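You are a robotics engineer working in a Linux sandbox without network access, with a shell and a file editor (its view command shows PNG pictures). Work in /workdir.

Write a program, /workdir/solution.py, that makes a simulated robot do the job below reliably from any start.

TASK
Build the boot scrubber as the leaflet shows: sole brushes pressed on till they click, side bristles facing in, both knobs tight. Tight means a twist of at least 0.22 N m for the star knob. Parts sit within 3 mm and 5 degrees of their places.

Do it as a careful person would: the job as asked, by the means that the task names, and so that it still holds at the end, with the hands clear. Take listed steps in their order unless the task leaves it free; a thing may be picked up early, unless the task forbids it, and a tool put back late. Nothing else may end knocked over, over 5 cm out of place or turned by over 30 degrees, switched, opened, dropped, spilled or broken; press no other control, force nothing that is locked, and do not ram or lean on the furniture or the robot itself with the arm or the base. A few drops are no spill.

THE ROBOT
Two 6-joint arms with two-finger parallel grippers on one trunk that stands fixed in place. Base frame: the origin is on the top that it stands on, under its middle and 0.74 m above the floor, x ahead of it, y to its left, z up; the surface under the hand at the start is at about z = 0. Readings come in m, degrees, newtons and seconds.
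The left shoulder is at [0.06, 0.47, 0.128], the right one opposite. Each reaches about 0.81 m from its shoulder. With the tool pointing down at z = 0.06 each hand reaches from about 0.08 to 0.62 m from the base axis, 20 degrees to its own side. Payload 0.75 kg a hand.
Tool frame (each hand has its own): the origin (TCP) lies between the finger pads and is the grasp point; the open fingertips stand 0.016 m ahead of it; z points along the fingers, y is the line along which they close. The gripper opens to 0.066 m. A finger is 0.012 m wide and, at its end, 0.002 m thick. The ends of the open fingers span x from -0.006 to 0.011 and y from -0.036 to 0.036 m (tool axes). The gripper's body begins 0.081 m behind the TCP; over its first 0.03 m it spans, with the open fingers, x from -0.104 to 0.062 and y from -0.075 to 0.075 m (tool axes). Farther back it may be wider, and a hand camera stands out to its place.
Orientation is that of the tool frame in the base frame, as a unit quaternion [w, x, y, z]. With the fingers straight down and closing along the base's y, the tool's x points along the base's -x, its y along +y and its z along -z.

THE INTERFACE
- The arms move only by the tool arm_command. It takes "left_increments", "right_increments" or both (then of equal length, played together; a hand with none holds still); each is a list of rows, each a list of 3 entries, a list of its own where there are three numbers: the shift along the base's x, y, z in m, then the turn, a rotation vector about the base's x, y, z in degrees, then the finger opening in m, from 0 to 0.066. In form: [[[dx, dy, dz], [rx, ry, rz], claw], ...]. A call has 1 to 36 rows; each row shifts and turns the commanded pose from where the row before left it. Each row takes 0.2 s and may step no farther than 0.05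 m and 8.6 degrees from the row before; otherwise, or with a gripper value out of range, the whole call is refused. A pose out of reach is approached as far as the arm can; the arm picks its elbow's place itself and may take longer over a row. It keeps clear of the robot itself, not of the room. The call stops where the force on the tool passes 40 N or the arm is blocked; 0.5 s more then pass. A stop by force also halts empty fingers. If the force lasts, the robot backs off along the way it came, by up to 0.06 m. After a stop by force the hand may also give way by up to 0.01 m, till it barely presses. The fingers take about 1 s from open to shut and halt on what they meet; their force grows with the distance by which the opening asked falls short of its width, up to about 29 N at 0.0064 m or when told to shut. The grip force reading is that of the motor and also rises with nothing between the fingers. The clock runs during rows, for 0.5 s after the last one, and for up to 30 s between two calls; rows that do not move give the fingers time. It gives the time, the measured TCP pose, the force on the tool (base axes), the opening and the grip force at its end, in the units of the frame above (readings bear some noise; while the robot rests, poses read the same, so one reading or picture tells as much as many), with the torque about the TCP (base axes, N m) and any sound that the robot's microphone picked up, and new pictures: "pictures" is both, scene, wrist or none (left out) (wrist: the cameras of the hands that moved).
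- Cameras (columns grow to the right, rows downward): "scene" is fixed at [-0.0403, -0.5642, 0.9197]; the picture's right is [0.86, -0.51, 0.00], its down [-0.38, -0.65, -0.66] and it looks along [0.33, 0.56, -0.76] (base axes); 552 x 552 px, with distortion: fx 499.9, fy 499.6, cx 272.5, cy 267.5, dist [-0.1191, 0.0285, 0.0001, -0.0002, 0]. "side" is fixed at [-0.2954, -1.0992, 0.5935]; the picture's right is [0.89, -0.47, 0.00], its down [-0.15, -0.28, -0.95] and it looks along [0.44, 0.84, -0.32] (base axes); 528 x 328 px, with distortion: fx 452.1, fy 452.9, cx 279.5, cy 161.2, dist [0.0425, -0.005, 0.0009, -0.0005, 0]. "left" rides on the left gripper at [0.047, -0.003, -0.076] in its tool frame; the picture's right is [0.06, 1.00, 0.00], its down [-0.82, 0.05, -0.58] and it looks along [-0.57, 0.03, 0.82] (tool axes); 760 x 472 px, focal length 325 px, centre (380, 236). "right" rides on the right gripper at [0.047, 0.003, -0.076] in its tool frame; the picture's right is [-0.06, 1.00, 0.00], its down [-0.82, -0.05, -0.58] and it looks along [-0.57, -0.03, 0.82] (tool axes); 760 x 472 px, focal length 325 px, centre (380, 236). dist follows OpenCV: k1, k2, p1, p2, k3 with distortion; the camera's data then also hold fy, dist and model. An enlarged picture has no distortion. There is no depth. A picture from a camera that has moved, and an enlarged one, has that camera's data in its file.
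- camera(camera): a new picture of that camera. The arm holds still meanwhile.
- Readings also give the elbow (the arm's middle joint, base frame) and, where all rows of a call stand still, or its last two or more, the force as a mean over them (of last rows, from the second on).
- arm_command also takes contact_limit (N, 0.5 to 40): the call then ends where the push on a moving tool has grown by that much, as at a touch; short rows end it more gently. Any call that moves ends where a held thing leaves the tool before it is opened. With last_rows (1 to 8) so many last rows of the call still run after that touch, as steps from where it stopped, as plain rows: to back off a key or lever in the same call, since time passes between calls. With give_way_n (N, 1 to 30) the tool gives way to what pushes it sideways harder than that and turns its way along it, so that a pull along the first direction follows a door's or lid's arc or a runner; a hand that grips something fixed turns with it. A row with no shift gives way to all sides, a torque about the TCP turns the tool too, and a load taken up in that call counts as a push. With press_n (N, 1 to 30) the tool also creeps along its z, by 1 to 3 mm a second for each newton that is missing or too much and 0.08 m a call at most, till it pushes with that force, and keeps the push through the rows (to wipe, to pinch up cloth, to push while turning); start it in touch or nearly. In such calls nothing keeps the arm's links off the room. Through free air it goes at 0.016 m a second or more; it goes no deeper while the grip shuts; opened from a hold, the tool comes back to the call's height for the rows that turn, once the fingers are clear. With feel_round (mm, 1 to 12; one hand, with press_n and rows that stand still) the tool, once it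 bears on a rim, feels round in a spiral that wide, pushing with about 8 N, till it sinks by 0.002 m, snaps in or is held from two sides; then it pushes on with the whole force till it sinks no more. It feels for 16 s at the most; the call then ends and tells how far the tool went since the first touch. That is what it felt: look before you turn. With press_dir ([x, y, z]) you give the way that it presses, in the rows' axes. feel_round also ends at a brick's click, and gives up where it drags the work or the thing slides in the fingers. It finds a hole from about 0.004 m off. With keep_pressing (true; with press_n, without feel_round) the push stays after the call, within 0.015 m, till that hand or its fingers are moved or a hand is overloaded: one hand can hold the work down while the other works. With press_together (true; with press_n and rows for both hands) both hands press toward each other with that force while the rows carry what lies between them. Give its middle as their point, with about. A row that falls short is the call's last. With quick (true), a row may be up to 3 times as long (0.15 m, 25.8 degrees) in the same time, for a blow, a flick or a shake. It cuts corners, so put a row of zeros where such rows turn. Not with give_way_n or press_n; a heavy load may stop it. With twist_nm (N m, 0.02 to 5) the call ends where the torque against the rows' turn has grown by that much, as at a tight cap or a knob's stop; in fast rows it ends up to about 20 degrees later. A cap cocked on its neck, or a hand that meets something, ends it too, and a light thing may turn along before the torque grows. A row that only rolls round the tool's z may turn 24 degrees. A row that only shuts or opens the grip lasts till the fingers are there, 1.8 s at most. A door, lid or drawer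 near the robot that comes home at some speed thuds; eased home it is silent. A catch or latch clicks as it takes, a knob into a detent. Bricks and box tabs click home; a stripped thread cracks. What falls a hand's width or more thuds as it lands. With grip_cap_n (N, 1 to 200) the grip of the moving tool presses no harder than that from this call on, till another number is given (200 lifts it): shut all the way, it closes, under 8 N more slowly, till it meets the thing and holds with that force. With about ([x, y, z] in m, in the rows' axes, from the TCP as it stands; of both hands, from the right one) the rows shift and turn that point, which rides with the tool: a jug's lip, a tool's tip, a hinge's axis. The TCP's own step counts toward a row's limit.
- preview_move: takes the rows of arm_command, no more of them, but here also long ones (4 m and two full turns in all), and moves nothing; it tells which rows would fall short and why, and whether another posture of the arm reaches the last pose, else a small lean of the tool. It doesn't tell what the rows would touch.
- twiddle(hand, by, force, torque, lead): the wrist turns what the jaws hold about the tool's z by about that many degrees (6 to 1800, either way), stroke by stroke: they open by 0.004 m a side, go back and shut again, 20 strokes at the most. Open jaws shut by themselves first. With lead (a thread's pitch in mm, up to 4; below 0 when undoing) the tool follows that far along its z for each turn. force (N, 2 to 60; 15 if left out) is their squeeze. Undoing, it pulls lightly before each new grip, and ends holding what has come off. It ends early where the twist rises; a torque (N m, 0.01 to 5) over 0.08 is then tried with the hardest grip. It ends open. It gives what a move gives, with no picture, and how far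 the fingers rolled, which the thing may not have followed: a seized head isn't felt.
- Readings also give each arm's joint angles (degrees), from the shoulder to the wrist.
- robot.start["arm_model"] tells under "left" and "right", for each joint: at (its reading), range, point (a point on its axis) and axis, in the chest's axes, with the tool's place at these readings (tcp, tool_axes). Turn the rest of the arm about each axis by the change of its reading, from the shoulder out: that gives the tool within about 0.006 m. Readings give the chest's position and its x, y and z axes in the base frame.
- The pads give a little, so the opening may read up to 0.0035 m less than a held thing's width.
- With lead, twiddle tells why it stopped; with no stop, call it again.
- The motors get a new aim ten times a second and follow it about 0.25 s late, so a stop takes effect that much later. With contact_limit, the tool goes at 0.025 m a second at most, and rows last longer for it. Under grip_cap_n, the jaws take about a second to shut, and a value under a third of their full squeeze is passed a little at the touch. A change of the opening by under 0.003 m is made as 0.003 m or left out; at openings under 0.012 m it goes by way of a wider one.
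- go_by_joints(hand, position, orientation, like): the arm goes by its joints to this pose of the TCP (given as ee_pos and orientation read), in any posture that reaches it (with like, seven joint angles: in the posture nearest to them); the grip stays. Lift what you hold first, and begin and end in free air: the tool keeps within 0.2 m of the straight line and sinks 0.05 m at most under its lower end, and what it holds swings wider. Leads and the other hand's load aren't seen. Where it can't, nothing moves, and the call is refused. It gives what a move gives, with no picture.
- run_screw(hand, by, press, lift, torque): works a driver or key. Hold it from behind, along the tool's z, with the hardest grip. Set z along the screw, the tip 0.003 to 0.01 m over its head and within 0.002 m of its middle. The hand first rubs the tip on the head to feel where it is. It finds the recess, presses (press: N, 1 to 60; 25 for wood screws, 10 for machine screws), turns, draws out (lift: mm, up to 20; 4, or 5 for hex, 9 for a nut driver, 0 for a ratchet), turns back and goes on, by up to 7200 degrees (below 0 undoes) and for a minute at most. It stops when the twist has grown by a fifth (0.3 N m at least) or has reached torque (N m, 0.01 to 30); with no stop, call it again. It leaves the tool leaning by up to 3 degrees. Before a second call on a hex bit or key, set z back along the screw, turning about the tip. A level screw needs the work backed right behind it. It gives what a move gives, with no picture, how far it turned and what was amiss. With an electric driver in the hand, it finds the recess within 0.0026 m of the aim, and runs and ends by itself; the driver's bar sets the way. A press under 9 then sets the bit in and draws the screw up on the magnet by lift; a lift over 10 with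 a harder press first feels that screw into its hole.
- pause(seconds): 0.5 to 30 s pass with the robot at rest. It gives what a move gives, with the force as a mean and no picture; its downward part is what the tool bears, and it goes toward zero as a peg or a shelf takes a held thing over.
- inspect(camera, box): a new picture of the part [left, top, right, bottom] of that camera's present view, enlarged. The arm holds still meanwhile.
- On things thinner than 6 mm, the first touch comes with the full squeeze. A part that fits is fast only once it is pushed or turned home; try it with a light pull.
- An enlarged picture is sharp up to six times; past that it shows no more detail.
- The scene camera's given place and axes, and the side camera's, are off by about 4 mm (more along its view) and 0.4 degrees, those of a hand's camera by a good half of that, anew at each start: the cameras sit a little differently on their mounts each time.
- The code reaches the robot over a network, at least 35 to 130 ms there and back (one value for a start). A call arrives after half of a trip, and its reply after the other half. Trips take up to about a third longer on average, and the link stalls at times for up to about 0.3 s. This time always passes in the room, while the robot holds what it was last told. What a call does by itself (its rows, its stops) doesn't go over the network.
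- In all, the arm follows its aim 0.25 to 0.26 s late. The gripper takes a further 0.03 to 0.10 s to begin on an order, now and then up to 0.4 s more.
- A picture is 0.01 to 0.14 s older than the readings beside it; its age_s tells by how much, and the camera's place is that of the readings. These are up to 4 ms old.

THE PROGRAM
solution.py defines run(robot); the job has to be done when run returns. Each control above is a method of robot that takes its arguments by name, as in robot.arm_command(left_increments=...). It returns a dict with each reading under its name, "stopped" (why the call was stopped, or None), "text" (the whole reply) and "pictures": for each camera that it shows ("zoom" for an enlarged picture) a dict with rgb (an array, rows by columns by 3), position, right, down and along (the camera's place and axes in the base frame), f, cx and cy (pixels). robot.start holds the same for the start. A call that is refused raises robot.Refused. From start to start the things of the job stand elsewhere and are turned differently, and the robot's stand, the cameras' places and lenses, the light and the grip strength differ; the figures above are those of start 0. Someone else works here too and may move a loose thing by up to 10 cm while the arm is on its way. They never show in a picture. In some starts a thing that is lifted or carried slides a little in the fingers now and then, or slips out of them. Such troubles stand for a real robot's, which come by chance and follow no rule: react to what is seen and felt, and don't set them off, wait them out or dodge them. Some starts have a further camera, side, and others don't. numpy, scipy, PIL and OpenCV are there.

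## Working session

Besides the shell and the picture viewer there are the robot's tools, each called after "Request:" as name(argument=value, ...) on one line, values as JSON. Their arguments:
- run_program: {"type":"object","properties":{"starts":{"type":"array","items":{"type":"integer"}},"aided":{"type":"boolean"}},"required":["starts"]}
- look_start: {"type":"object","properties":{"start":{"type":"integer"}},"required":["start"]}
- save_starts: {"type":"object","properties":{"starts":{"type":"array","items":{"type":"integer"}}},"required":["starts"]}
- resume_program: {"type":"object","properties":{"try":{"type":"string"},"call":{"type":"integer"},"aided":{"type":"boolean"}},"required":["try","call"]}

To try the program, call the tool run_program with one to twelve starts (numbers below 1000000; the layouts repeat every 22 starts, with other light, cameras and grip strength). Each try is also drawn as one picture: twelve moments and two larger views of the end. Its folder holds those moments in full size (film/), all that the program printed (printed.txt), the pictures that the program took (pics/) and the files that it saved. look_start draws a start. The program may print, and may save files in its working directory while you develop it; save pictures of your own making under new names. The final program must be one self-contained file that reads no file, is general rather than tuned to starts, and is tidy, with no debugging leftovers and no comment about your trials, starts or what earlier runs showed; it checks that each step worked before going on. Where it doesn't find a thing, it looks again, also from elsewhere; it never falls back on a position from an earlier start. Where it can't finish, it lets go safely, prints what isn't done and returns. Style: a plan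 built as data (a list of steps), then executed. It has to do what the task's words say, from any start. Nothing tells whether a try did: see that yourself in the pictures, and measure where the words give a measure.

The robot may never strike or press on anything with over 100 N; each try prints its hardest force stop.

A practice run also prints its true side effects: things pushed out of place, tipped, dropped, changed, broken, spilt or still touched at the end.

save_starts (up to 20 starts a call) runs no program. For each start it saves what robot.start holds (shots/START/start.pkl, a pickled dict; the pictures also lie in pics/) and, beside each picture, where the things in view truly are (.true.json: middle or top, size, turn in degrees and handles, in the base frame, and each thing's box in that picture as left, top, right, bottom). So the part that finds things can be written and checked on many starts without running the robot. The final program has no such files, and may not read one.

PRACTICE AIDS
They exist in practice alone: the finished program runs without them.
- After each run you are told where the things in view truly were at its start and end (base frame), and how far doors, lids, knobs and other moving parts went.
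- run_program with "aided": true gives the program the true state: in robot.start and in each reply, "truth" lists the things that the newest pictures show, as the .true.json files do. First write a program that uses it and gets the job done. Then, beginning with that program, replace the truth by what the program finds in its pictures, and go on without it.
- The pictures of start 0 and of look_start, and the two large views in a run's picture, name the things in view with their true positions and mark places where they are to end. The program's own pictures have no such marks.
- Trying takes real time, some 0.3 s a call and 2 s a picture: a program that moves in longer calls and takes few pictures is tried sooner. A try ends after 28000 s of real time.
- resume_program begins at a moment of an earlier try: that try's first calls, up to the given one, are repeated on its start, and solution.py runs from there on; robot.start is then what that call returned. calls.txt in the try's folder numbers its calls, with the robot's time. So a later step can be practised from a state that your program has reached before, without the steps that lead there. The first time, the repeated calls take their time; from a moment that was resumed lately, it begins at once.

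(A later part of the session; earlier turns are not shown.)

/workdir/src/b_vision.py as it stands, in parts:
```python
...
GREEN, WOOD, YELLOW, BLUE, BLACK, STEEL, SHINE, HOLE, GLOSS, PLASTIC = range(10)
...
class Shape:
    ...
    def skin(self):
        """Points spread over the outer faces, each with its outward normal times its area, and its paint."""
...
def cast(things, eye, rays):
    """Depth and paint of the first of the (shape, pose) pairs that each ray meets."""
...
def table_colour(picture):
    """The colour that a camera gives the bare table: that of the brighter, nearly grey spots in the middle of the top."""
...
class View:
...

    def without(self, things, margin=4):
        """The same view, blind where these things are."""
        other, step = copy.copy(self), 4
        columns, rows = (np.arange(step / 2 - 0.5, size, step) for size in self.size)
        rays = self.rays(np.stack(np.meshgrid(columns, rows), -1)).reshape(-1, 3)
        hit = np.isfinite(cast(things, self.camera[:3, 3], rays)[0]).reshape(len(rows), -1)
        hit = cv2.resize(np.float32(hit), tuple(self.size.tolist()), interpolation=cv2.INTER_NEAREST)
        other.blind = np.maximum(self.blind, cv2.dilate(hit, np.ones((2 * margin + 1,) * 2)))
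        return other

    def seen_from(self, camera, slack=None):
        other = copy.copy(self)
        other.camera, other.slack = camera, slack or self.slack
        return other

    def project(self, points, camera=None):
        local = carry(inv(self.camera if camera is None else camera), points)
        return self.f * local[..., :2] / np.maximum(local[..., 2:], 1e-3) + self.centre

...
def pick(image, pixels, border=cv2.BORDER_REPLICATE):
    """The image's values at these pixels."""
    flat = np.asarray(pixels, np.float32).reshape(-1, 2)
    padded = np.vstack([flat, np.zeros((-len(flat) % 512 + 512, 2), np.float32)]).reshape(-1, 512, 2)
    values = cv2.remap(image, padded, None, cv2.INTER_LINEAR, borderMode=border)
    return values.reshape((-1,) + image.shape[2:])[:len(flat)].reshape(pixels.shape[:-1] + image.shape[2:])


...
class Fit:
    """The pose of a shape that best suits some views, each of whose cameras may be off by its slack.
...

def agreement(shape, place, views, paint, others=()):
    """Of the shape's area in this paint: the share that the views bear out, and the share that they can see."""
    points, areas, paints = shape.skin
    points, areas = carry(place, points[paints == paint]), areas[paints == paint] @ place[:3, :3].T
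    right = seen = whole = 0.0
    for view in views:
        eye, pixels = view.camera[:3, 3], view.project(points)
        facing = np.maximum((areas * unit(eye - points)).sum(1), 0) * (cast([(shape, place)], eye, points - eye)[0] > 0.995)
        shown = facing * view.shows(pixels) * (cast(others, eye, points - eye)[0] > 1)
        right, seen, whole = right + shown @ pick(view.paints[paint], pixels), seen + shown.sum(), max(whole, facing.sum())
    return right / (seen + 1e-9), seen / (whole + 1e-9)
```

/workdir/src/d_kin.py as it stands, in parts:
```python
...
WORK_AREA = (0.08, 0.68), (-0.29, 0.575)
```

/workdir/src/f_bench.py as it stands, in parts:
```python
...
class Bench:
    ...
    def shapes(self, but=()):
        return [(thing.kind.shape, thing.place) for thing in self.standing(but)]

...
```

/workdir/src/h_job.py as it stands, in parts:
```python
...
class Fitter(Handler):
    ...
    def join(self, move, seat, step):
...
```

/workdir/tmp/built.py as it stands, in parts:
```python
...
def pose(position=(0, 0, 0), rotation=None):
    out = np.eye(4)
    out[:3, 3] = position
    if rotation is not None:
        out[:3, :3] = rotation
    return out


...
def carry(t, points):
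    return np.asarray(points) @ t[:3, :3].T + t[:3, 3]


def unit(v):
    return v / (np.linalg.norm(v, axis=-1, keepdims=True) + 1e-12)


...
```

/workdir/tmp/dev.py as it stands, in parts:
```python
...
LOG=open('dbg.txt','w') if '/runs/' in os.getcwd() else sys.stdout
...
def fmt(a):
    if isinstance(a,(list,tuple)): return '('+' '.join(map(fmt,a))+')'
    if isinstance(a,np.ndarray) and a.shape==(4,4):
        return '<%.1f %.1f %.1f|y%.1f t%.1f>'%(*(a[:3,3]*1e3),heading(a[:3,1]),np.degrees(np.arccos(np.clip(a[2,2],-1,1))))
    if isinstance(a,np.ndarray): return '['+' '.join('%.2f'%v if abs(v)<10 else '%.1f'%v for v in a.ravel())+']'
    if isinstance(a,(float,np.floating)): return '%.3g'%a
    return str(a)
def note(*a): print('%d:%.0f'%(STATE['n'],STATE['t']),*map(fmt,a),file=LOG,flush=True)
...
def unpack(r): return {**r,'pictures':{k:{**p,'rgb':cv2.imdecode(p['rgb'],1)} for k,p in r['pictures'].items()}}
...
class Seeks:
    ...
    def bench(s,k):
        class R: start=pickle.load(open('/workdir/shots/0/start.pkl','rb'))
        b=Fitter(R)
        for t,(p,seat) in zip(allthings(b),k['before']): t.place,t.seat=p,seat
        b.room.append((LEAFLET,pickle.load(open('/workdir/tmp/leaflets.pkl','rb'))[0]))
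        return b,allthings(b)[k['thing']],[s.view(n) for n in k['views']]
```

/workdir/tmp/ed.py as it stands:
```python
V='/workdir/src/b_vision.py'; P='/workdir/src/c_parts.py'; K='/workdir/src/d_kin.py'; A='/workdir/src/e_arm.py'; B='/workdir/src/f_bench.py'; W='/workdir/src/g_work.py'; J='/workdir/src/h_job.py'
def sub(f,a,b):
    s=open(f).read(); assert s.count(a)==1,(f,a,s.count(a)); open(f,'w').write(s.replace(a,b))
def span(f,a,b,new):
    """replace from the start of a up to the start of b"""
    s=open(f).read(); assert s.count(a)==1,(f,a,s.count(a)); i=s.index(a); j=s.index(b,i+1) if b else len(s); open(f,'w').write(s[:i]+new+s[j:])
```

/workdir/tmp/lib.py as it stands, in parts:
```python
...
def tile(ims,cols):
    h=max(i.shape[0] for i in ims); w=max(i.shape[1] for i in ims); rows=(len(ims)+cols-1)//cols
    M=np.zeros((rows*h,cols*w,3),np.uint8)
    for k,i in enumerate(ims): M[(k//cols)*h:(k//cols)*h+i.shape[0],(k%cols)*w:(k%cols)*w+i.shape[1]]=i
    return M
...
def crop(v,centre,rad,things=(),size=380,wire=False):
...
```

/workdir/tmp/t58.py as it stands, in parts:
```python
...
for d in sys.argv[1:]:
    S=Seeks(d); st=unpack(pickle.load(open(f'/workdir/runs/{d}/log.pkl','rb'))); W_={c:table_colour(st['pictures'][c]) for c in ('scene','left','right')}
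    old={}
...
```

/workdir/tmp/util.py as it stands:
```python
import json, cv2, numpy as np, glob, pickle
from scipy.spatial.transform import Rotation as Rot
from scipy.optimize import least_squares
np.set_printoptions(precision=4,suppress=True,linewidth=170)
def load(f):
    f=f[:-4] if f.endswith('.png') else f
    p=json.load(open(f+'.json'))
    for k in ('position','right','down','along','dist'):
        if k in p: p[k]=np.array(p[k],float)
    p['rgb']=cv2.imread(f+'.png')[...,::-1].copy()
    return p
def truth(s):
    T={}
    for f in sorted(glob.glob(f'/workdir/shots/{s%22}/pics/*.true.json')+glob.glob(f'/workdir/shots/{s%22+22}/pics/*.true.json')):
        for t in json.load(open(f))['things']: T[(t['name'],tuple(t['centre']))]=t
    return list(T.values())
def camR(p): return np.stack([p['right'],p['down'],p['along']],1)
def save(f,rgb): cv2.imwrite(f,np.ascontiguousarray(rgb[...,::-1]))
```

```bash
cd /workdir; cat tmp/dev.py; cat tmp/stub_resume.py
```

```text
"""dev harness: runs src/* with notes to dbg.txt, records calls"""
import sys,os,time,pickle,traceback; sys.path.insert(0,'/workdir/tmp')
import lib
from lib import *
LOG=open('dbg.txt','w') if '/runs/' in os.getcwd() else sys.stdout
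STATE=dict(n=0,t=0,truth={},pics=0)
def fmt(a):
    if isinstance(a,(list,tuple)): return '('+' '.join(map(fmt,a))+')'
    if isinstance(a,np.ndarray) and a.shape==(4,4):
        return '<%.1f %.1f %.1f|y%.1f t%.1f>'%(*(a[:3,3]*1e3),heading(a[:3,1]),np.degrees(np.arccos(np.clip(a[2,2],-1,1))))
    if isinstance(a,np.ndarray): return '['+' '.join('%.2f'%v if abs(v)<10 else '%.1f'%v for v in a.ravel())+']'
    if isinstance(a,(float,np.floating)): return '%.3g'%a
    return str(a)
def note(*a): print('%d:%.0f'%(STATE['n'],STATE['t']),*map(fmt,a),file=LOG,flush=True)
lib.note=note
def e6(a,b): return offset(a,b)*np.r_[[1e3]*3,[57.3]*3]
lib.e6=e6
def snap(name,views,things,at=None,rad=.1):
    if views and ('/runs/' in os.getcwd() or STATE.get('snap')):
        ims=[draw(v,things) if at is None else crop(v,at,rad if not name.startswith('star') else .04,things,420) for v in views]
        save(('' if '/runs/' in os.getcwd() else '/workdir/tmp/')+'s%03d_%s.jpg'%(STATE['n'],name.replace(' ','')),tile(ims,min(len(views),3)))
lib.snap=snap; lib.fmt=fmt
KINDS={k.name:k for k in vars(lib).values() if isinstance(k,Kind)}
def keep(b,**more):
    """save the bench's knowledge at this call"""
    things=[b.frame,b.board,b.holder,*b.parts]
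    d=dict(things=[{k:v for k,v in vars(t).items() if k not in('kind','views')} for t in things],more=more,
           arms=[{**{k:v for k,v in vars(a).items() if k not in('robot','linkage','load','reply')},'load':a.load and (things.index(a.load[0]),a.load[1])} for a in b.arms.values()],
           own={k:v for k,v in vars(b).items() if k not in('robot','arms','left','right','frame','board','holder','parts','last_move','placed','bar_ends','last_overview')},
           placed={PLAN.index(s):things.index(t) for s,t in b.placed.items()})
    m=getattr(b,'last_move',None); d['move']=m and {**vars(m),'arm':m.arm.side}
    if '/runs/' in os.getcwd(): pickle.dump(d,open('k%03d.pkl'%STATE['n'],'wb'))
    note('KEPT',*[v for v in more.values() if isinstance(v,int)],*more)
lib.keep=keep
def restore(cls,robot,d,n):
    S=pickle.load(open(f'/workdir/runs/{d}/k{n:03d}.pkl','rb'))
    now=robot.start; robot.start=pickle.load(open('/workdir/shots/0/start.pkl','rb')); b=cls(robot); robot.start=now
    things=[b.frame,b.board,b.holder,*b.parts]; STATE['n']=n
    for t,v in zip(things,S['things']): vars(t).update(v)
    for a,v in zip(b.arms.values(),S['arms']):
        vars(a).update(v); a.load=v['load'] and (things[v['load'][0]],v['load'][1])
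    vars(b).update(S['own']); b.placed={PLAN[s]:things[t] for s,t in S.get('placed',{}).items()}
    if len(b.room)==3: b.room.append((LEAFLET,pickle.load(open('/workdir/tmp/leaflets.pkl','rb'))[int(d.split('start')[1])%22]))
    if S.get('move'):
        b.last_move=m=Move(*[None]*6); vars(m).update(S['move']); m.arm=b.arms[m.arm]
    for a in b.arms.values(): a.absorb(robot.start) if a.side+'_ee_pos' in robot.start else 0
    return b,S['more']
class Rec:
    def __init__(s,robot): s.r=robot; s.start=robot.start; s.Refused=robot.Refused; s.f=open('log.pkl','wb'); s.put(robot.start)
    def put(s,x):
        r=x[2] if isinstance(x,tuple) else x
        pics={k:{**p,'rgb':cv2.imencode('.png',p['rgb'],[16,1])[1]} for k,p in (r.get('pictures') or {}).items()}
        r={**r,'pictures':pics}; pickle.dump((*x[:2],r) if isinstance(x,tuple) else r,s.f); s.f.flush()
    def __getattr__(s,n):
        f=getattr(s.r,n)
        def g(**kw):
            r=f(**kw); s.put((n,kw,r)); STATE['n']+=1; STATE['t']=r.get('time',STATE['t']); seen(n,kw,r); return r
        return g
def seen(n,kw,r):
    extra=[l for l in r.get('text','').split('\n') if l and not l.startswith(('left','right','chest','time','truth','picture','stops so far'))] if n not in('inspect','camera') else []
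    if extra or r.get('stopped'): note('   !',n,r.get('stopped'),' | '.join(extra)[:500],[k for k in r if not k.startswith(('left','right','chest')) and k not in('time','text','stopped','pictures')])
def read_log(d):
    out=[]
    with open(d+'/log.pkl','rb') as f:
        while True:
            try: x=pickle.load(f)
            except EOFError: break
            out.append(x)
    return out
def unpack(r): return {**r,'pictures':{k:{**p,'rgb':cv2.imdecode(p['rgb'],1)} for k,p in r['pictures'].items()}}
class End(BaseException): pass
class Replay:
    class Refused(Exception): pass
    def __init__(s,d,stop=10**9,strict=True): s.log=read_log(d); s.start=unpack(s.log[0]); s.stop=stop; STATE['n']=0
    def __getattr__(s,n):
        def g(**kw):
            STATE['n']+=1
            if STATE['n']>=min(len(s.log),s.stop+1): raise End('end of log')
            m,k,r=s.log[STATE['n']]
            if m!=n: raise End('diverged at %d: %s vs %s'%(STATE['n'],n,m))
            STATE['t']=r.get('time',STATE['t']); seen(n,kw,r); return unpack(r)
        return g
def guarded(f,robot):
    t0=time.time()
    try: f(Rec(robot))
    except Exception: note(traceback.format_exc()[-700:]); print("CRASH",traceback.format_exc()[-90:])
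    note('real',time.time()-t0,'cpu',time.process_time())
# ---- record views and searches for offline regression
REC=dict(f=open('seeks.pkl','wb') if '/runs/' in os.getcwd() else None)
def put(x):
    if REC['f']: pickle.dump(x,REC['f']); REC['f'].flush()
_init=View.__init__
def _vinit(self,picture,camera,white,slack): _init(self,picture,camera,white,slack); self.white=white; self.n=STATE['n']
View.__init__=_vinit
_masked=Bench.masked
def _m(self,view,margin):
    v=_masked(self,view,margin); put(('view',v.n,dict(png=cv2.imencode('.png',v.rgb,[16,1])[1],f=v.f,cx=v.centre[0]+.5,cy=v.centre[1]+.5,camera=v.camera,blind=np.packbits(v.blind>.5),slack=v.slack,white=v.white))); return v
Bench.masked=_m
def allthings(b): return [b.frame,b.board,b.holder,*b.parts]
_seek=Bench.seek
def _s(self,thing,views,*a):
    before=[(t.place,t.seat) for t in allthings(self)]; r=_seek(self,thing,views,*a)
    put(('seek',STATE['n'],dict(thing=allthings(self).index(thing),views=[v.n for v in views],args=a,before=before,after=thing.place))); return r
Bench.seek=_s
class Seeks:
    def __init__(s,d):
        s.raw={}; s.seeks=[]; s.cache={}
        with open(f'/workdir/runs/{d}/seeks.pkl','rb') as f:
            while True:
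                try: k,n,x=pickle.load(f)
                except EOFError: break
                if k=='view': s.raw[n]=x
                else: s.seeks.append({**x,'n':n})
    def view(s,n):
        if n not in s.cache:
            d=s.raw[n]; rgb=cv2.imdecode(d['png'],1); v=View({**d,'rgb':rgb},d['camera'],d['white'],d['slack']); v.n=n
            v.blind=np.unpackbits(d['blind'])[:rgb.size//3].reshape(rgb.shape[:2]).astype(np.float32); s.cache[n]=v
        return s.cache[n]
    def bench(s,k):
        class R: start=pickle.load(open('/workdir/shots/0/start.pkl','rb'))
        b=Fitter(R)
        for t,(p,seat) in zip(allthings(b),k['before']): t.place,t.seat=p,seat
        b.room.append((LEAFLET,pickle.load(open('/workdir/tmp/leaflets.pkl','rb'))[0]))
        return b,allthings(b)[k['thing']],[s.view(n) for n in k['views']]
import sys; sys.path.insert(0,'/workdir/tmp')
from dev import *
D,N='DIR',CALL
def go(robot):
    b,m=restore(Fitter,robot,D,N); k=m['step']
    b.left.clicks=len(b.soles())-b.right.clicks
    EXTRA
    while k<len(PLAN) and k<=LAST and b.persist(b.carry_out,PLAN[k]): print('Done',k); k+=1
def run(robot): guarded(go,robot)
```

```bash
cd /workdir; rm -rf tmp/src_038; cp -r src tmp/src_038; cat src/a_geom.py | sed -n 1,66p; cat tmp/lib.py; grep -n "def draw" -A22 tmp/*.py | head -60
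```

```text
import copy
import functools
import itertools

import cv2
import numpy as np
from scipy.optimize import least_squares
from scipy.sparse.csgraph import dijkstra
from scipy.spatial.transform import Rotation

MM = 0.001
X, Y, Z = np.eye(3)


# ---------------------------------------------------------------- poses (4 x 4 matrices)

def pose(position=(0, 0, 0), rotation=None):
    out = np.eye(4)
    out[:3, 3] = position
    if rotation is not None:
        out[:3, :3] = rotation
    return out


def shift(x=0.0, y=0.0, z=0.0):
    return pose((x, y, z))


def turn(axis, degrees):
    return pose(rotation=cv2.Rodrigues(np.asarray(axis, float) * np.radians(degrees))[0])


def inv(t):
    return pose(-t[:3, :3].T @ t[:3, 3], t[:3, :3].T)


def carry(t, points):
    return np.asarray(points) @ t[:3, :3].T + t[:3, 3]


def unit(v):
    return v / (np.linalg.norm(v, axis=-1, keepdims=True) + 1e-12)


def rotvec(rotation):
    return Rotation.from_matrix(rotation).as_rotvec()


def nudged(t, step):
    """The pose shifted by step[:3] and turned about its own origin by step[3:], in the outer axes."""
    return pose(t[:3, 3] + step[:3], cv2.Rodrigues(np.array(step[3:6], float))[0] @ t[:3, :3])


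def offset(a, b):
    """The step that takes pose b to pose a."""
    return np.r_[a[:3, 3] - b[:3, 3], rotvec(a[:3, :3] @ b[:3, :3].T)]


def apart(a, b):
    """Distance in m and angle in degrees between two poses."""
    step = offset(a, b)
    return np.linalg.norm(step[:3]), np.degrees(np.linalg.norm(step[3:]))


def heading(v):
    return np.degrees(np.arctan2(v[1], v[0]))
import sys,glob; sys.path.insert(0,'/workdir/tmp')
from util import *
for _f in sorted(glob.glob('/workdir/src/*.py')): exec(compile(open(_f).read(),_f,'exec'))
def campose(p):
    return pose(p['position'],Rotation.from_matrix(camR(p)).as_matrix())
def draw(view,things,edges=None,scale=1,img=None,col=(255,0,255)):
    im=cv2.resize(view.rgb,None,fx=scale,fy=scale,interpolation=cv2.INTER_CUBIC) if img is None else img
    for i,(sh,pl) in enumerate(things):
        e=Edges(view,sh,pl,[t for j,t in enumerate(things) if j!=i],reach=3)
        m=e.pull(np.zeros(len(e.index)),1.0)[2]
        for p,mm in zip(e.pixels,m): cv2.circle(im,tuple((((p+.5)*scale-.5)*16).astype(int).tolist()),14,col if mm>.1 else (255,255,0),-1,cv2.LINE_AA,4)
    return im
def tile(ims,cols):
    h=max(i.shape[0] for i in ims); w=max(i.shape[1] for i in ims); rows=(len(ims)+cols-1)//cols
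    M=np.zeros((rows*h,cols*w,3),np.uint8)
    for k,i in enumerate(ims): M[(k//cols)*h:(k//cols)*h+i.shape[0],(k%cols)*w:(k%cols)*w+i.shape[1]]=i
    return M
def fitcam(v,things,reaches=(40,20,10,5,4)):
    for reach in reaches:
        es=[Edges(v,sh,pl,[t for j,t in enumerate(things) if j!=i],reach=reach) for i,(sh,pl) in enumerate(things)]
        cam=v.camera
        for blur in np.geomspace(reach/2,max(reach/8,0.6),6):
            mv=lambda c: np.concatenate([e.moved(pl,c) for e,(sh,pl) in zip(es,things)])
            m=mv(cam); J=np.stack([(mv(nudged(cam,1e-5*d))-m)/1e-5 for d in np.eye(6)],1)
            pl_=[e.pull(e.moved(pl,cam),blur) for e,(sh,pl) in zip(es,things)]
            g=np.concatenate([p[0] for p in pl_]); w=np.concatenate([p[1] for p in pl_])
            if reach>10: w=w*np.concatenate([e.inner!=e.outer for e in es])
            H=J.T@(w[:,None]*J)+np.diag([1/.01**2]*3+[1/.05**2]*3)
            cam=nudged(cam,np.linalg.solve(H,J.T@(w*g)))
        v.camera=cam
    return np.mean(np.concatenate([p[2] for p in pl_])>.1),np.linalg.inv(H)
PAL=np.array([[0,200,0],[200,130,70],[255,255,0],[0,60,255],[255,0,255],[60,90,90]],np.float32)
def paintpic(v): return np.clip(sum(p[...,None]*c for p,c in zip(v.paints,PAL)),0,255).astype(np.uint8)
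def views9(s):
    D=pickle.load(open(f'/workdir/tmp/v9_{s}.pkl','rb')); V=[]
    for d in D['views']:
        v=View(d,d['camera'],table_colour(d['rgb']) if 0 else D['white']['scene'] if d['slack'][0]==.3 else D['white']['left'] if d['camera'][1,3]>-0.0 else D['white']['right'],d['slack']); v.blind=d['blind']; V.append(v)
    D['V']=V
    return D
def crop(v,centre,rad,things=(),size=380,wire=False):
    c=v.project(np.array(centre)); r=rad*v.f/np.linalg.norm(v.camera[:3,3]-centre); k=size/(2*r)
    M=np.array([[k,0,size/2-k*c[0]],[0,k,size/2-k*c[1]]]); im=cv2.warpAffine(v.rgb,M,(size,size),flags=cv2.INTER_CUBIC)
    im=np.clip(255*(im/255.)**.7,0,255).astype(np.uint8)
    for i,(sh,pl) in enumerate(things):
        e=Edges(v,sh,pl,[t for j,t in enumerate(things) if j!=i],reach=3)
        m=e.pull(np.zeros(len(e.index)),1.0)[2]
        for p,mm in zip(e.pixels,m): cv2.circle(im,tuple(((p*k+M[:,2])*16).astype(int).tolist()),14,(255,0,255) if mm>.1 else (255,255,0),-1,cv2.LINE_AA,4)
    return im
def true_bench(cls,s,flip=1):
    class R: start=pickle.load(open(f'/workdir/shots/{s}/start.pkl','rb')); preview_move=staticmethod(lambda **k: dict(text=""))
    b=cls(R)
    for t in truth(s):
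        n,c,yaw,tilt=t['name'],np.array(t['centre']),t['yaw'],t.get('tilt',0)
        th={'scrubber frame':[b.frame],'sole brush board':[b.board]}.get(n) or [p for p in b.parts if p.kind.name in n and p.place is None]
        if not th: continue
        th=th[0]; k=th.kind; R_=turn(Z,yaw)
        if k is FRAME: R_=turn(Z,yaw)
        if 'sole brush' in k.name and tilt>45: R_=R_@turn(Y,92*flip)
        if k is KNOB: R_=R_@turn(X,tilt)
        th.place=pose(c)@R_@pose(-k.shape.middle)
        if k is FRAME: th.place[2,3]=0
        if k is BAR: b.holder.place=th.place@at(z=-8)
    if b.board.place is None:
        u=[p for p in b.parts if 'sole' in p.kind.name and p.place is not None and p.place[2,2]>.9]
        b.board.place=at(335,352)@turn(Z,-90)
    b.room.append((LEAFLET,pickle.load(open('/workdir/tmp/leaflets.pkl','rb'))[s%22]))
    for a in b.arms.values():
        a.q=a.reach(PARKED[a.side]); a.reading=a.linkage.tool(a.q)
    return b
tmp/lib.py:6:def draw(view,things,edges=None,scale=1,img=None,col=(255,0,255)):
tmp/lib.py-7-    im=cv2.resize(view.rgb,None,fx=scale,fy=scale,interpolation=cv2.INTER_CUBIC) if img is None else img
tmp/lib.py-8-    for i,(sh,pl) in enumerate(things):
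tmp/lib.py-9-        e=Edges(view,sh,pl,[t for j,t in enumerate(things) if j!=i],reach=3)
tmp/lib.py-10-        m=e.pull(np.zeros(len(e.index)),1.0)[2]
tmp/lib.py-11-        for p,mm in zip(e.pixels,m): cv2.circle(im,tuple((((p+.5)*scale-.5)*16).astype(int).tolist()),14,col if mm>.1 else (255,255,0),-1,cv2.LINE_AA,4)
tmp/lib.py-12-    return im
tmp/lib.py-13-def tile(ims,cols):
tmp/lib.py-14-    h=max(i.shape[0] for i in ims); w=max(i.shape[1] for i in ims); rows=(len(ims)+cols-1)//cols
tmp/lib.py-15-    M=np.zeros((rows*h,cols*w,3),np.uint8)
tmp/lib.py-16-    for k,i in enumerate(ims): M[(k//cols)*h:(k//cols)*h+i.shape[0],(k%cols)*w:(k%cols)*w+i.shape[1]]=i
tmp/lib.py-17-    return M
tmp/lib.py-18-def fitcam(v,things,reaches=(40,20,10,5,4)):
tmp/lib.py-19-    for reach in reaches:
tmp/lib.py-20-        es=[Edges(v,sh,pl,[t for j,t in enumerate(things) if j!=i],reach=reach) for i,(sh,pl) in enumerate(things)]
tmp/lib.py-21-        cam=v.camera
tmp/lib.py-22-        for blur in np.geomspace(reach/2,max(reach/8,0.6),6):
tmp/lib.py-23-            mv=lambda c: np.concatenate([e.moved(pl,c) for e,(sh,pl) in zip(es,things)])
tmp/lib.py-24-            m=mv(cam); J=np.stack([(mv(nudged(cam,1e-5*d))-m)/1e-5 for d in np.eye(6)],1)
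tmp/lib.py-25-            pl_=[e.pull(e.moved(pl,cam),blur) for e,(sh,pl) in zip(es,things)]
tmp/lib.py-26-            g=np.concatenate([p[0] for p in pl_]); w=np.concatenate([p[1] for p in pl_])
tmp/lib.py-27-            if reach>10: w=w*np.concatenate([e.inner!=e.outer for e in es])
tmp/lib.py-28-            H=J.T@(w[:,None]*J)+np.diag([1/.01**2]*3+[1/.05**2]*3)
--
tmp/solution_037.py:1186:        def drawn_back(tool):
tmp/solution_037.py-1187-            inward = unit((arm.linkage.shoulder - tool[:3, 3]) * (1, 1, 0))
tmp/solution_037.py-1188-            return [arm.reach(pose(up * Z + back * inward) @ tool) for up in (0.03, 0.07, 0.12) for back in (0, 0.06, 0.14)]
tmp/solution_037.py-1189-
tmp/solution_037.py-1190-        stops = [start, q]
tmp/solution_037.py-1191-        if clear(0, 1):
tmp/solution_037.py-1192-            return arm.sweep(start, q)
tmp/solution_037.py-1193-        blends = self.chance.dirichlet((0.6, 0.6, 0.6), effort) @ [start, q, hub] + self.chance.normal(0, 10, (effort, 6))
tmp/solution_037.py-1194-        spare = [hub, *drawn_back(ends[0][0]), *drawn_back(ends[1][0]), *np.clip(blends, EASY_LOW, EASY_HIGH)]
tmp/solution_037.py-1195-        stops += [posture for posture in spare if posture is not None and safe(posture)]
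tmp/solution_037.py-1196-        lengths = np.abs(np.array(stops)[:, None] - stops) @ (1, 1, 1, 0.5, 0.5, 0.2) + 20
tmp/solution_037.py-1197-        for _ in range(effort):
tmp/solution_037.py-1198-            path, after = [0], dijkstra(lengths, indices=1, return_predecessors=True)[1]
tmp/solution_037.py-1199-            while path[-1] not in (1, -9999):
tmp/solution_037.py-1200-                path.append(after[path[-1]])
tmp/solution_037.py-1201-            if path[-1] != 1:
tmp/solution_037.py-1202-                break
tmp/solution_037.py-1203-            blocked = first(leg for leg in itertools.pairwise(path) if not clear(*leg))
tmp/solution_037.py-1204-            if blocked is None:
tmp/solution_037.py-1205-                return [posture for i, j in itertools.pairwise(path) for posture in arm.sweep(stops[i], stops[j])]
tmp/solution_037.py-1206-            lengths[blocked] = lengths[blocked[::-1]] = np.inf
tmp/solution_037.py-1207-        return None
tmp/solution_037.py-1208-
```

```bash
cd /workdir; python - <<'E'
import sys; sys.path.insert(0,'tmp')
from ed import *
span(V,"    def without(self, things, margin=4):","    def seen_from(",'''    def render(self, things):
        """The depth and the paint that these things would have at each pixel."""
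        columns, rows = (np.arange(1.5, size, 4) for size in self.size)
        rays = self.rays(np.stack(np.meshgrid(columns, rows), -1)).reshape(-1, 3)
        return [cv2.resize(np.float32(image).reshape(len(rows), -1), tuple(self.size.tolist()), interpolation=cv2.INTER_NEAREST)
                for image in cast(things, self.camera[:3, 3], rays)]

    def without(self, things, margin=4):
        """The same view, blind where these things are."""
        other, hit = copy.copy(self), np.float32(np.isfinite(self.render(things)[0]))
        other.blind = np.maximum(self.blind, cv2.dilate(hit, np.ones((2 * margin + 1,) * 2)))
        return other

''')
sub(V,"def agreement(shape, place",'''class Surplus:
    """What some views show besides the known things, as proof for or against a further shape, which may lie any way up."""

    def __init__(self, shape, paint, views, others):
        self.shape, self.paint, self.layers = shape, paint, []
        for view in views:
            depth, known = view.render(others)
            proofs = {}
            for own in set(shape.skin[2]):
                expected = np.uint8(np.isin(known, (BLACK, PLASTIC) if own in (BLACK, PLASTIC) else own))
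                most = (1 if own == paint else 0.5) * (1 - cv2.dilate(expected, np.ones((7, 7))))
                proofs[own] = np.float32(np.minimum(2 * view.paints[own] - 1, most) * (1 - view.blind))
            self.layers.append((view, np.minimum(depth, 9), proofs))

    def proof(self, points, paints, areas=None):
        total = 0
        for view, depth, proofs in self.layers:
            pixels, to_eye = view.project(points), view.camera[:3, 3] - points
            shown = -to_eye @ view.camera[:3, 2] < pick(depth, pixels) + 0.004
            weight = shown if areas is None else shown * np.maximum((areas * unit(to_eye)).sum(-1), 0)
            total += weight * sum((paints == own) * pick(proof, pixels, cv2.BORDER_CONSTANT) for own, proof in proofs.items())
        return total

    def score(self, middles, turns):
        points, areas, paints = self.shape.skin
        axes = np.float32(turns.as_matrix().transpose(0, 2, 1))
        return self.proof(np.float32(points - self.shape.middle) @ axes + middles[:, None], paints, np.float32(areas) @ axes).sum(1)

    def search(self, area, chance, trials=2000, climbers=24, steps=30):
        """The likeliest poses within an area, by random trials of which the best then climb by ever smaller random steps."""
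        low, high = np.transpose([*area, (0.005, 0.1)])
        spots = chance.uniform(low, high, (100000, 3))
        signs = self.proof(spots, self.paint)
        middles = spots[np.argsort(-signs)[:trials]]
        lengthwise = "XYZ"[np.argmax(self.shape.box[1] - self.shape.box[0])]
        angles = chance.uniform(-1, 1, (trials, 3)) * (180, 20, 180)
        turns = Rotation.from_euler("ZYX" if lengthwise == "X" else "ZXY", angles, degrees=True)
        best = np.argsort(-self.score(middles, turns))[:climbers]
        for size in np.geomspace(1, 0.1, 14):
            parents, moving = np.repeat(best, steps), (np.arange(climbers * steps) % steps > 0)[:, None]
            middles = middles[parents] + moving * size * chance.normal(0, self.shape.radius / 10, (len(parents), 3))
            sway = np.where(np.array(list("XYZ")) == lengthwise, 25, 8)
            turns = turns[parents] * Rotation.from_rotvec(moving * size * chance.normal(0, sway, (len(parents), 3)), degrees=True)
            scores = self.score(middles, turns)
            best = scores.reshape(climbers, steps).argmax(1) + steps * np.arange(climbers)
        found = []
        for k in best[np.argsort(-scores[best])]:
            place = pose(middles[k], turns[k].as_matrix()) @ pose(-self.shape.middle)
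            note("  cand climbed", place, scores[k] * 1e6)  #D
            if scores[k] > 0.7 * scores.max() > 0 and all(np.abs(place[2] - other[2]).max() > 0.3 for other in found):
                found.append(place)
        return found[:3]


def agreement(shape, place, views, paint, others=()):
'''.rsplit("def agreement",1)[0]+"def agreement(shape, place")
E
cat > tmp/t62.py <<'E'
import sys,io; sys.path.insert(0,'/workdir/tmp')
from dev import *
import dev
d=sys.argv[1]; S=Seeks(d); st=unpack(pickle.load(open(f'/workdir/runs/{d}/log.pkl','rb'))); W_={c:table_colour(st['pictures'][c]) for c in ('scene','left','right')}
old={}
for n,r in sorted(S.raw.items()):
    key=tuple(r['white'])
    if key not in old: old[key]='scene' if r['slack'][0]==.3 else 'right' if 'right' not in old.values() else 'left'
    r['white']=W_[old[key]]
rows=[]
for n in map(int,sys.argv[2:]):
    k=[k for k in S.seeks if k['n']==n][0]
    b,t,vs=S.bench(k); kind=t.kind; others=b.shapes((t,))
    dev.LOG=io.StringIO()
    t0=time.time(); G=Surplus(kind.shape,kind.paint,vs,others+b.room[:1]).search(k['args'][0] if k['args'] else WORK_AREA,b.chance)
    print(n,kind.name,len(vs),fmt(k['after']),'%.1fs'%(time.time()-t0)); print('\n'.join(dev.LOG.getvalue().split('\n')[:3]))
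    best=None
    for g in G:
        f=Fit(kind.shape,g,vs,(6,6),others,(6,3,1.5)); print('   ',fmt(g),fmt(f.place),fmt(f.qualities),fmt(f.quality),fmt(agreement(kind.shape,f.place,vs,kind.paint,others)))
        if best is None or f.quality>best.quality: best=f
    if best:
        m=carry(best.place,kind.shape.middle); vv=sorted(vs,key=lambda v:-best.qualities[vs.index(v)])[:3]
        rows+=[crop(v,m,.11,[(kind.shape,best.place)],380) for v in vv]+[np.zeros((380,380,3),np.uint8)]*(3-len(vv))
save('/workdir/tmp/v.png',tile(rows,3))
E
python - <<'E'
import sys; sys.path.insert(0,'/workdir/tmp')
from dev import *
S=Seeks('038_start58')
print([(k['n'],k['thing'],len(k['views'])) for k in S.seeks if 70<k['n']<300])
E
```

```text
[(81, 3, 2), (81, 7, 2), (85, 3, 2), (105, 3, 2), (123, 3, 2), (123, 7, 2), (127, 3, 2), (160, 7, 2), (164, 6, 2), (185, 6, 2), (256, 6, 2), (256, 7, 2), (258, 6, 2), (258, 7, 2), (273, 6, 7), (273, 7, 7), (288, 7, 7), (291, 6, 2), (291, 7, 2), (293, 6, 2), (293, 7, 2)]
```

```bash
cd /workdir; python tmp/t62.py 038_start58 85 127 256 273
```

```text
85 yellow sole brush 2 <347.0 104.9 24.2|y-1.0 t70.4> 0.6s
0:0   cand climbed <346.3 104.8 27.1|y179.2 t77.1> 1.11e+04
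0:0   cand climbed <346.5 104.6 27.2|y179.4 t76.5> 1.11e+04
0:0   cand climbed <343.9 104.9 28.0|y178.9 t77.8> 1.11e+04
    <346.3 104.8 27.1|y179.2 t77.1> <346.9 104.5 23.9|y179.0 t69.2> (0.864 0.878) 0.887 (1 1.72)
    <346.7 104.1 28.2|y-0.7 t75.2> <346.8 104.4 23.9|y-1.0 t69.1> (0.86 0.879) 0.885 (1 1.72)
    <345.0 97.4 10.8|y177.6 t46.7> <346.5 103.4 24.4|y179.1 t66.4> (0.784 0.878) 0.839 (1 1.72)
127 yellow sole brush 2 <351.9 118.3 11.9|y-179.5 t0.2> 0.5s
0:0   cand climbed <355.3 112.1 19.5|y1.0 t6.1> 9.73e+03
0:0   cand climbed <356.0 112.8 21.0|y0.4 t3.3> 9.73e+03
0:0   cand climbed <356.0 111.9 19.2|y1.1 t6.9> 9.7e+03
    <355.3 112.1 19.5|y1.0 t6.1> <352.4 114.3 18.3|y0.2 t2.3> (0.536 0.924) 0.75 (0.999 1.94)
256 black sole brush 2 None 0.4s
0:0   cand climbed <302.8 490.3 24.9|y158.7 t22.6> 8.59e+03
0:0   cand climbed <299.6 476.6 35.0|y-22.8 t22.8> 8.48e+03
0:0   cand climbed <312.7 519.0 5.3|y-27.7 t20.2> 8.37e+03
    <302.8 490.3 24.9|y158.7 t22.6> <305.5 486.4 24.4|y159.5 t24.9> (0.488 0.487) 0.502 (0.773 2)
    <299.6 476.6 35.0|y-22.8 t22.8> <302.4 478.6 30.3|y-20.1 t24.7> (0.49 0.498) 0.509 (0.775 2)
    <303.7 486.1 20.2|y-29.3 t47.2> <306.2 488.5 16.6|y-24.5 t41.1> (0.399 0.411) 0.421 (0.741 2)
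273 black sole brush 7 <300.1 471.4 23.7|y165.3 t96.2> 1.6s
0:0   cand climbed <350.9 166.5 23.9|y-177.8 t32.8> 1.5e+04
0:0   cand climbed <351.6 165.8 24.4|y-177.9 t32.6> 1.49e+04
0:0   cand climbed <351.7 163.5 22.4|y1.9 t28.3> 1.45e+04
    <350.9 166.5 23.9|y-177.8 t32.8> <351.2 160.8 17.5|y-179.2 t19.5> (0.75 0.71 0 0 0.906 0.706 0) 0.866 (0.864 3.33)
    <351.7 163.5 22.4|y1.9 t28.3> <351.2 160.7 17.5|y0.8 t19.4> (0.75 0.71 0 0 0.906 0.703 0) 0.866 (0.864 3.33)
    <353.7 146.8 14.7|y-179.9 t5.7> <352.8 149.0 13.7|y-179.4 t3.1> (0.636 0.633 0 0 0.546 0.436 0) 0.59 (0.941 2.98)
```

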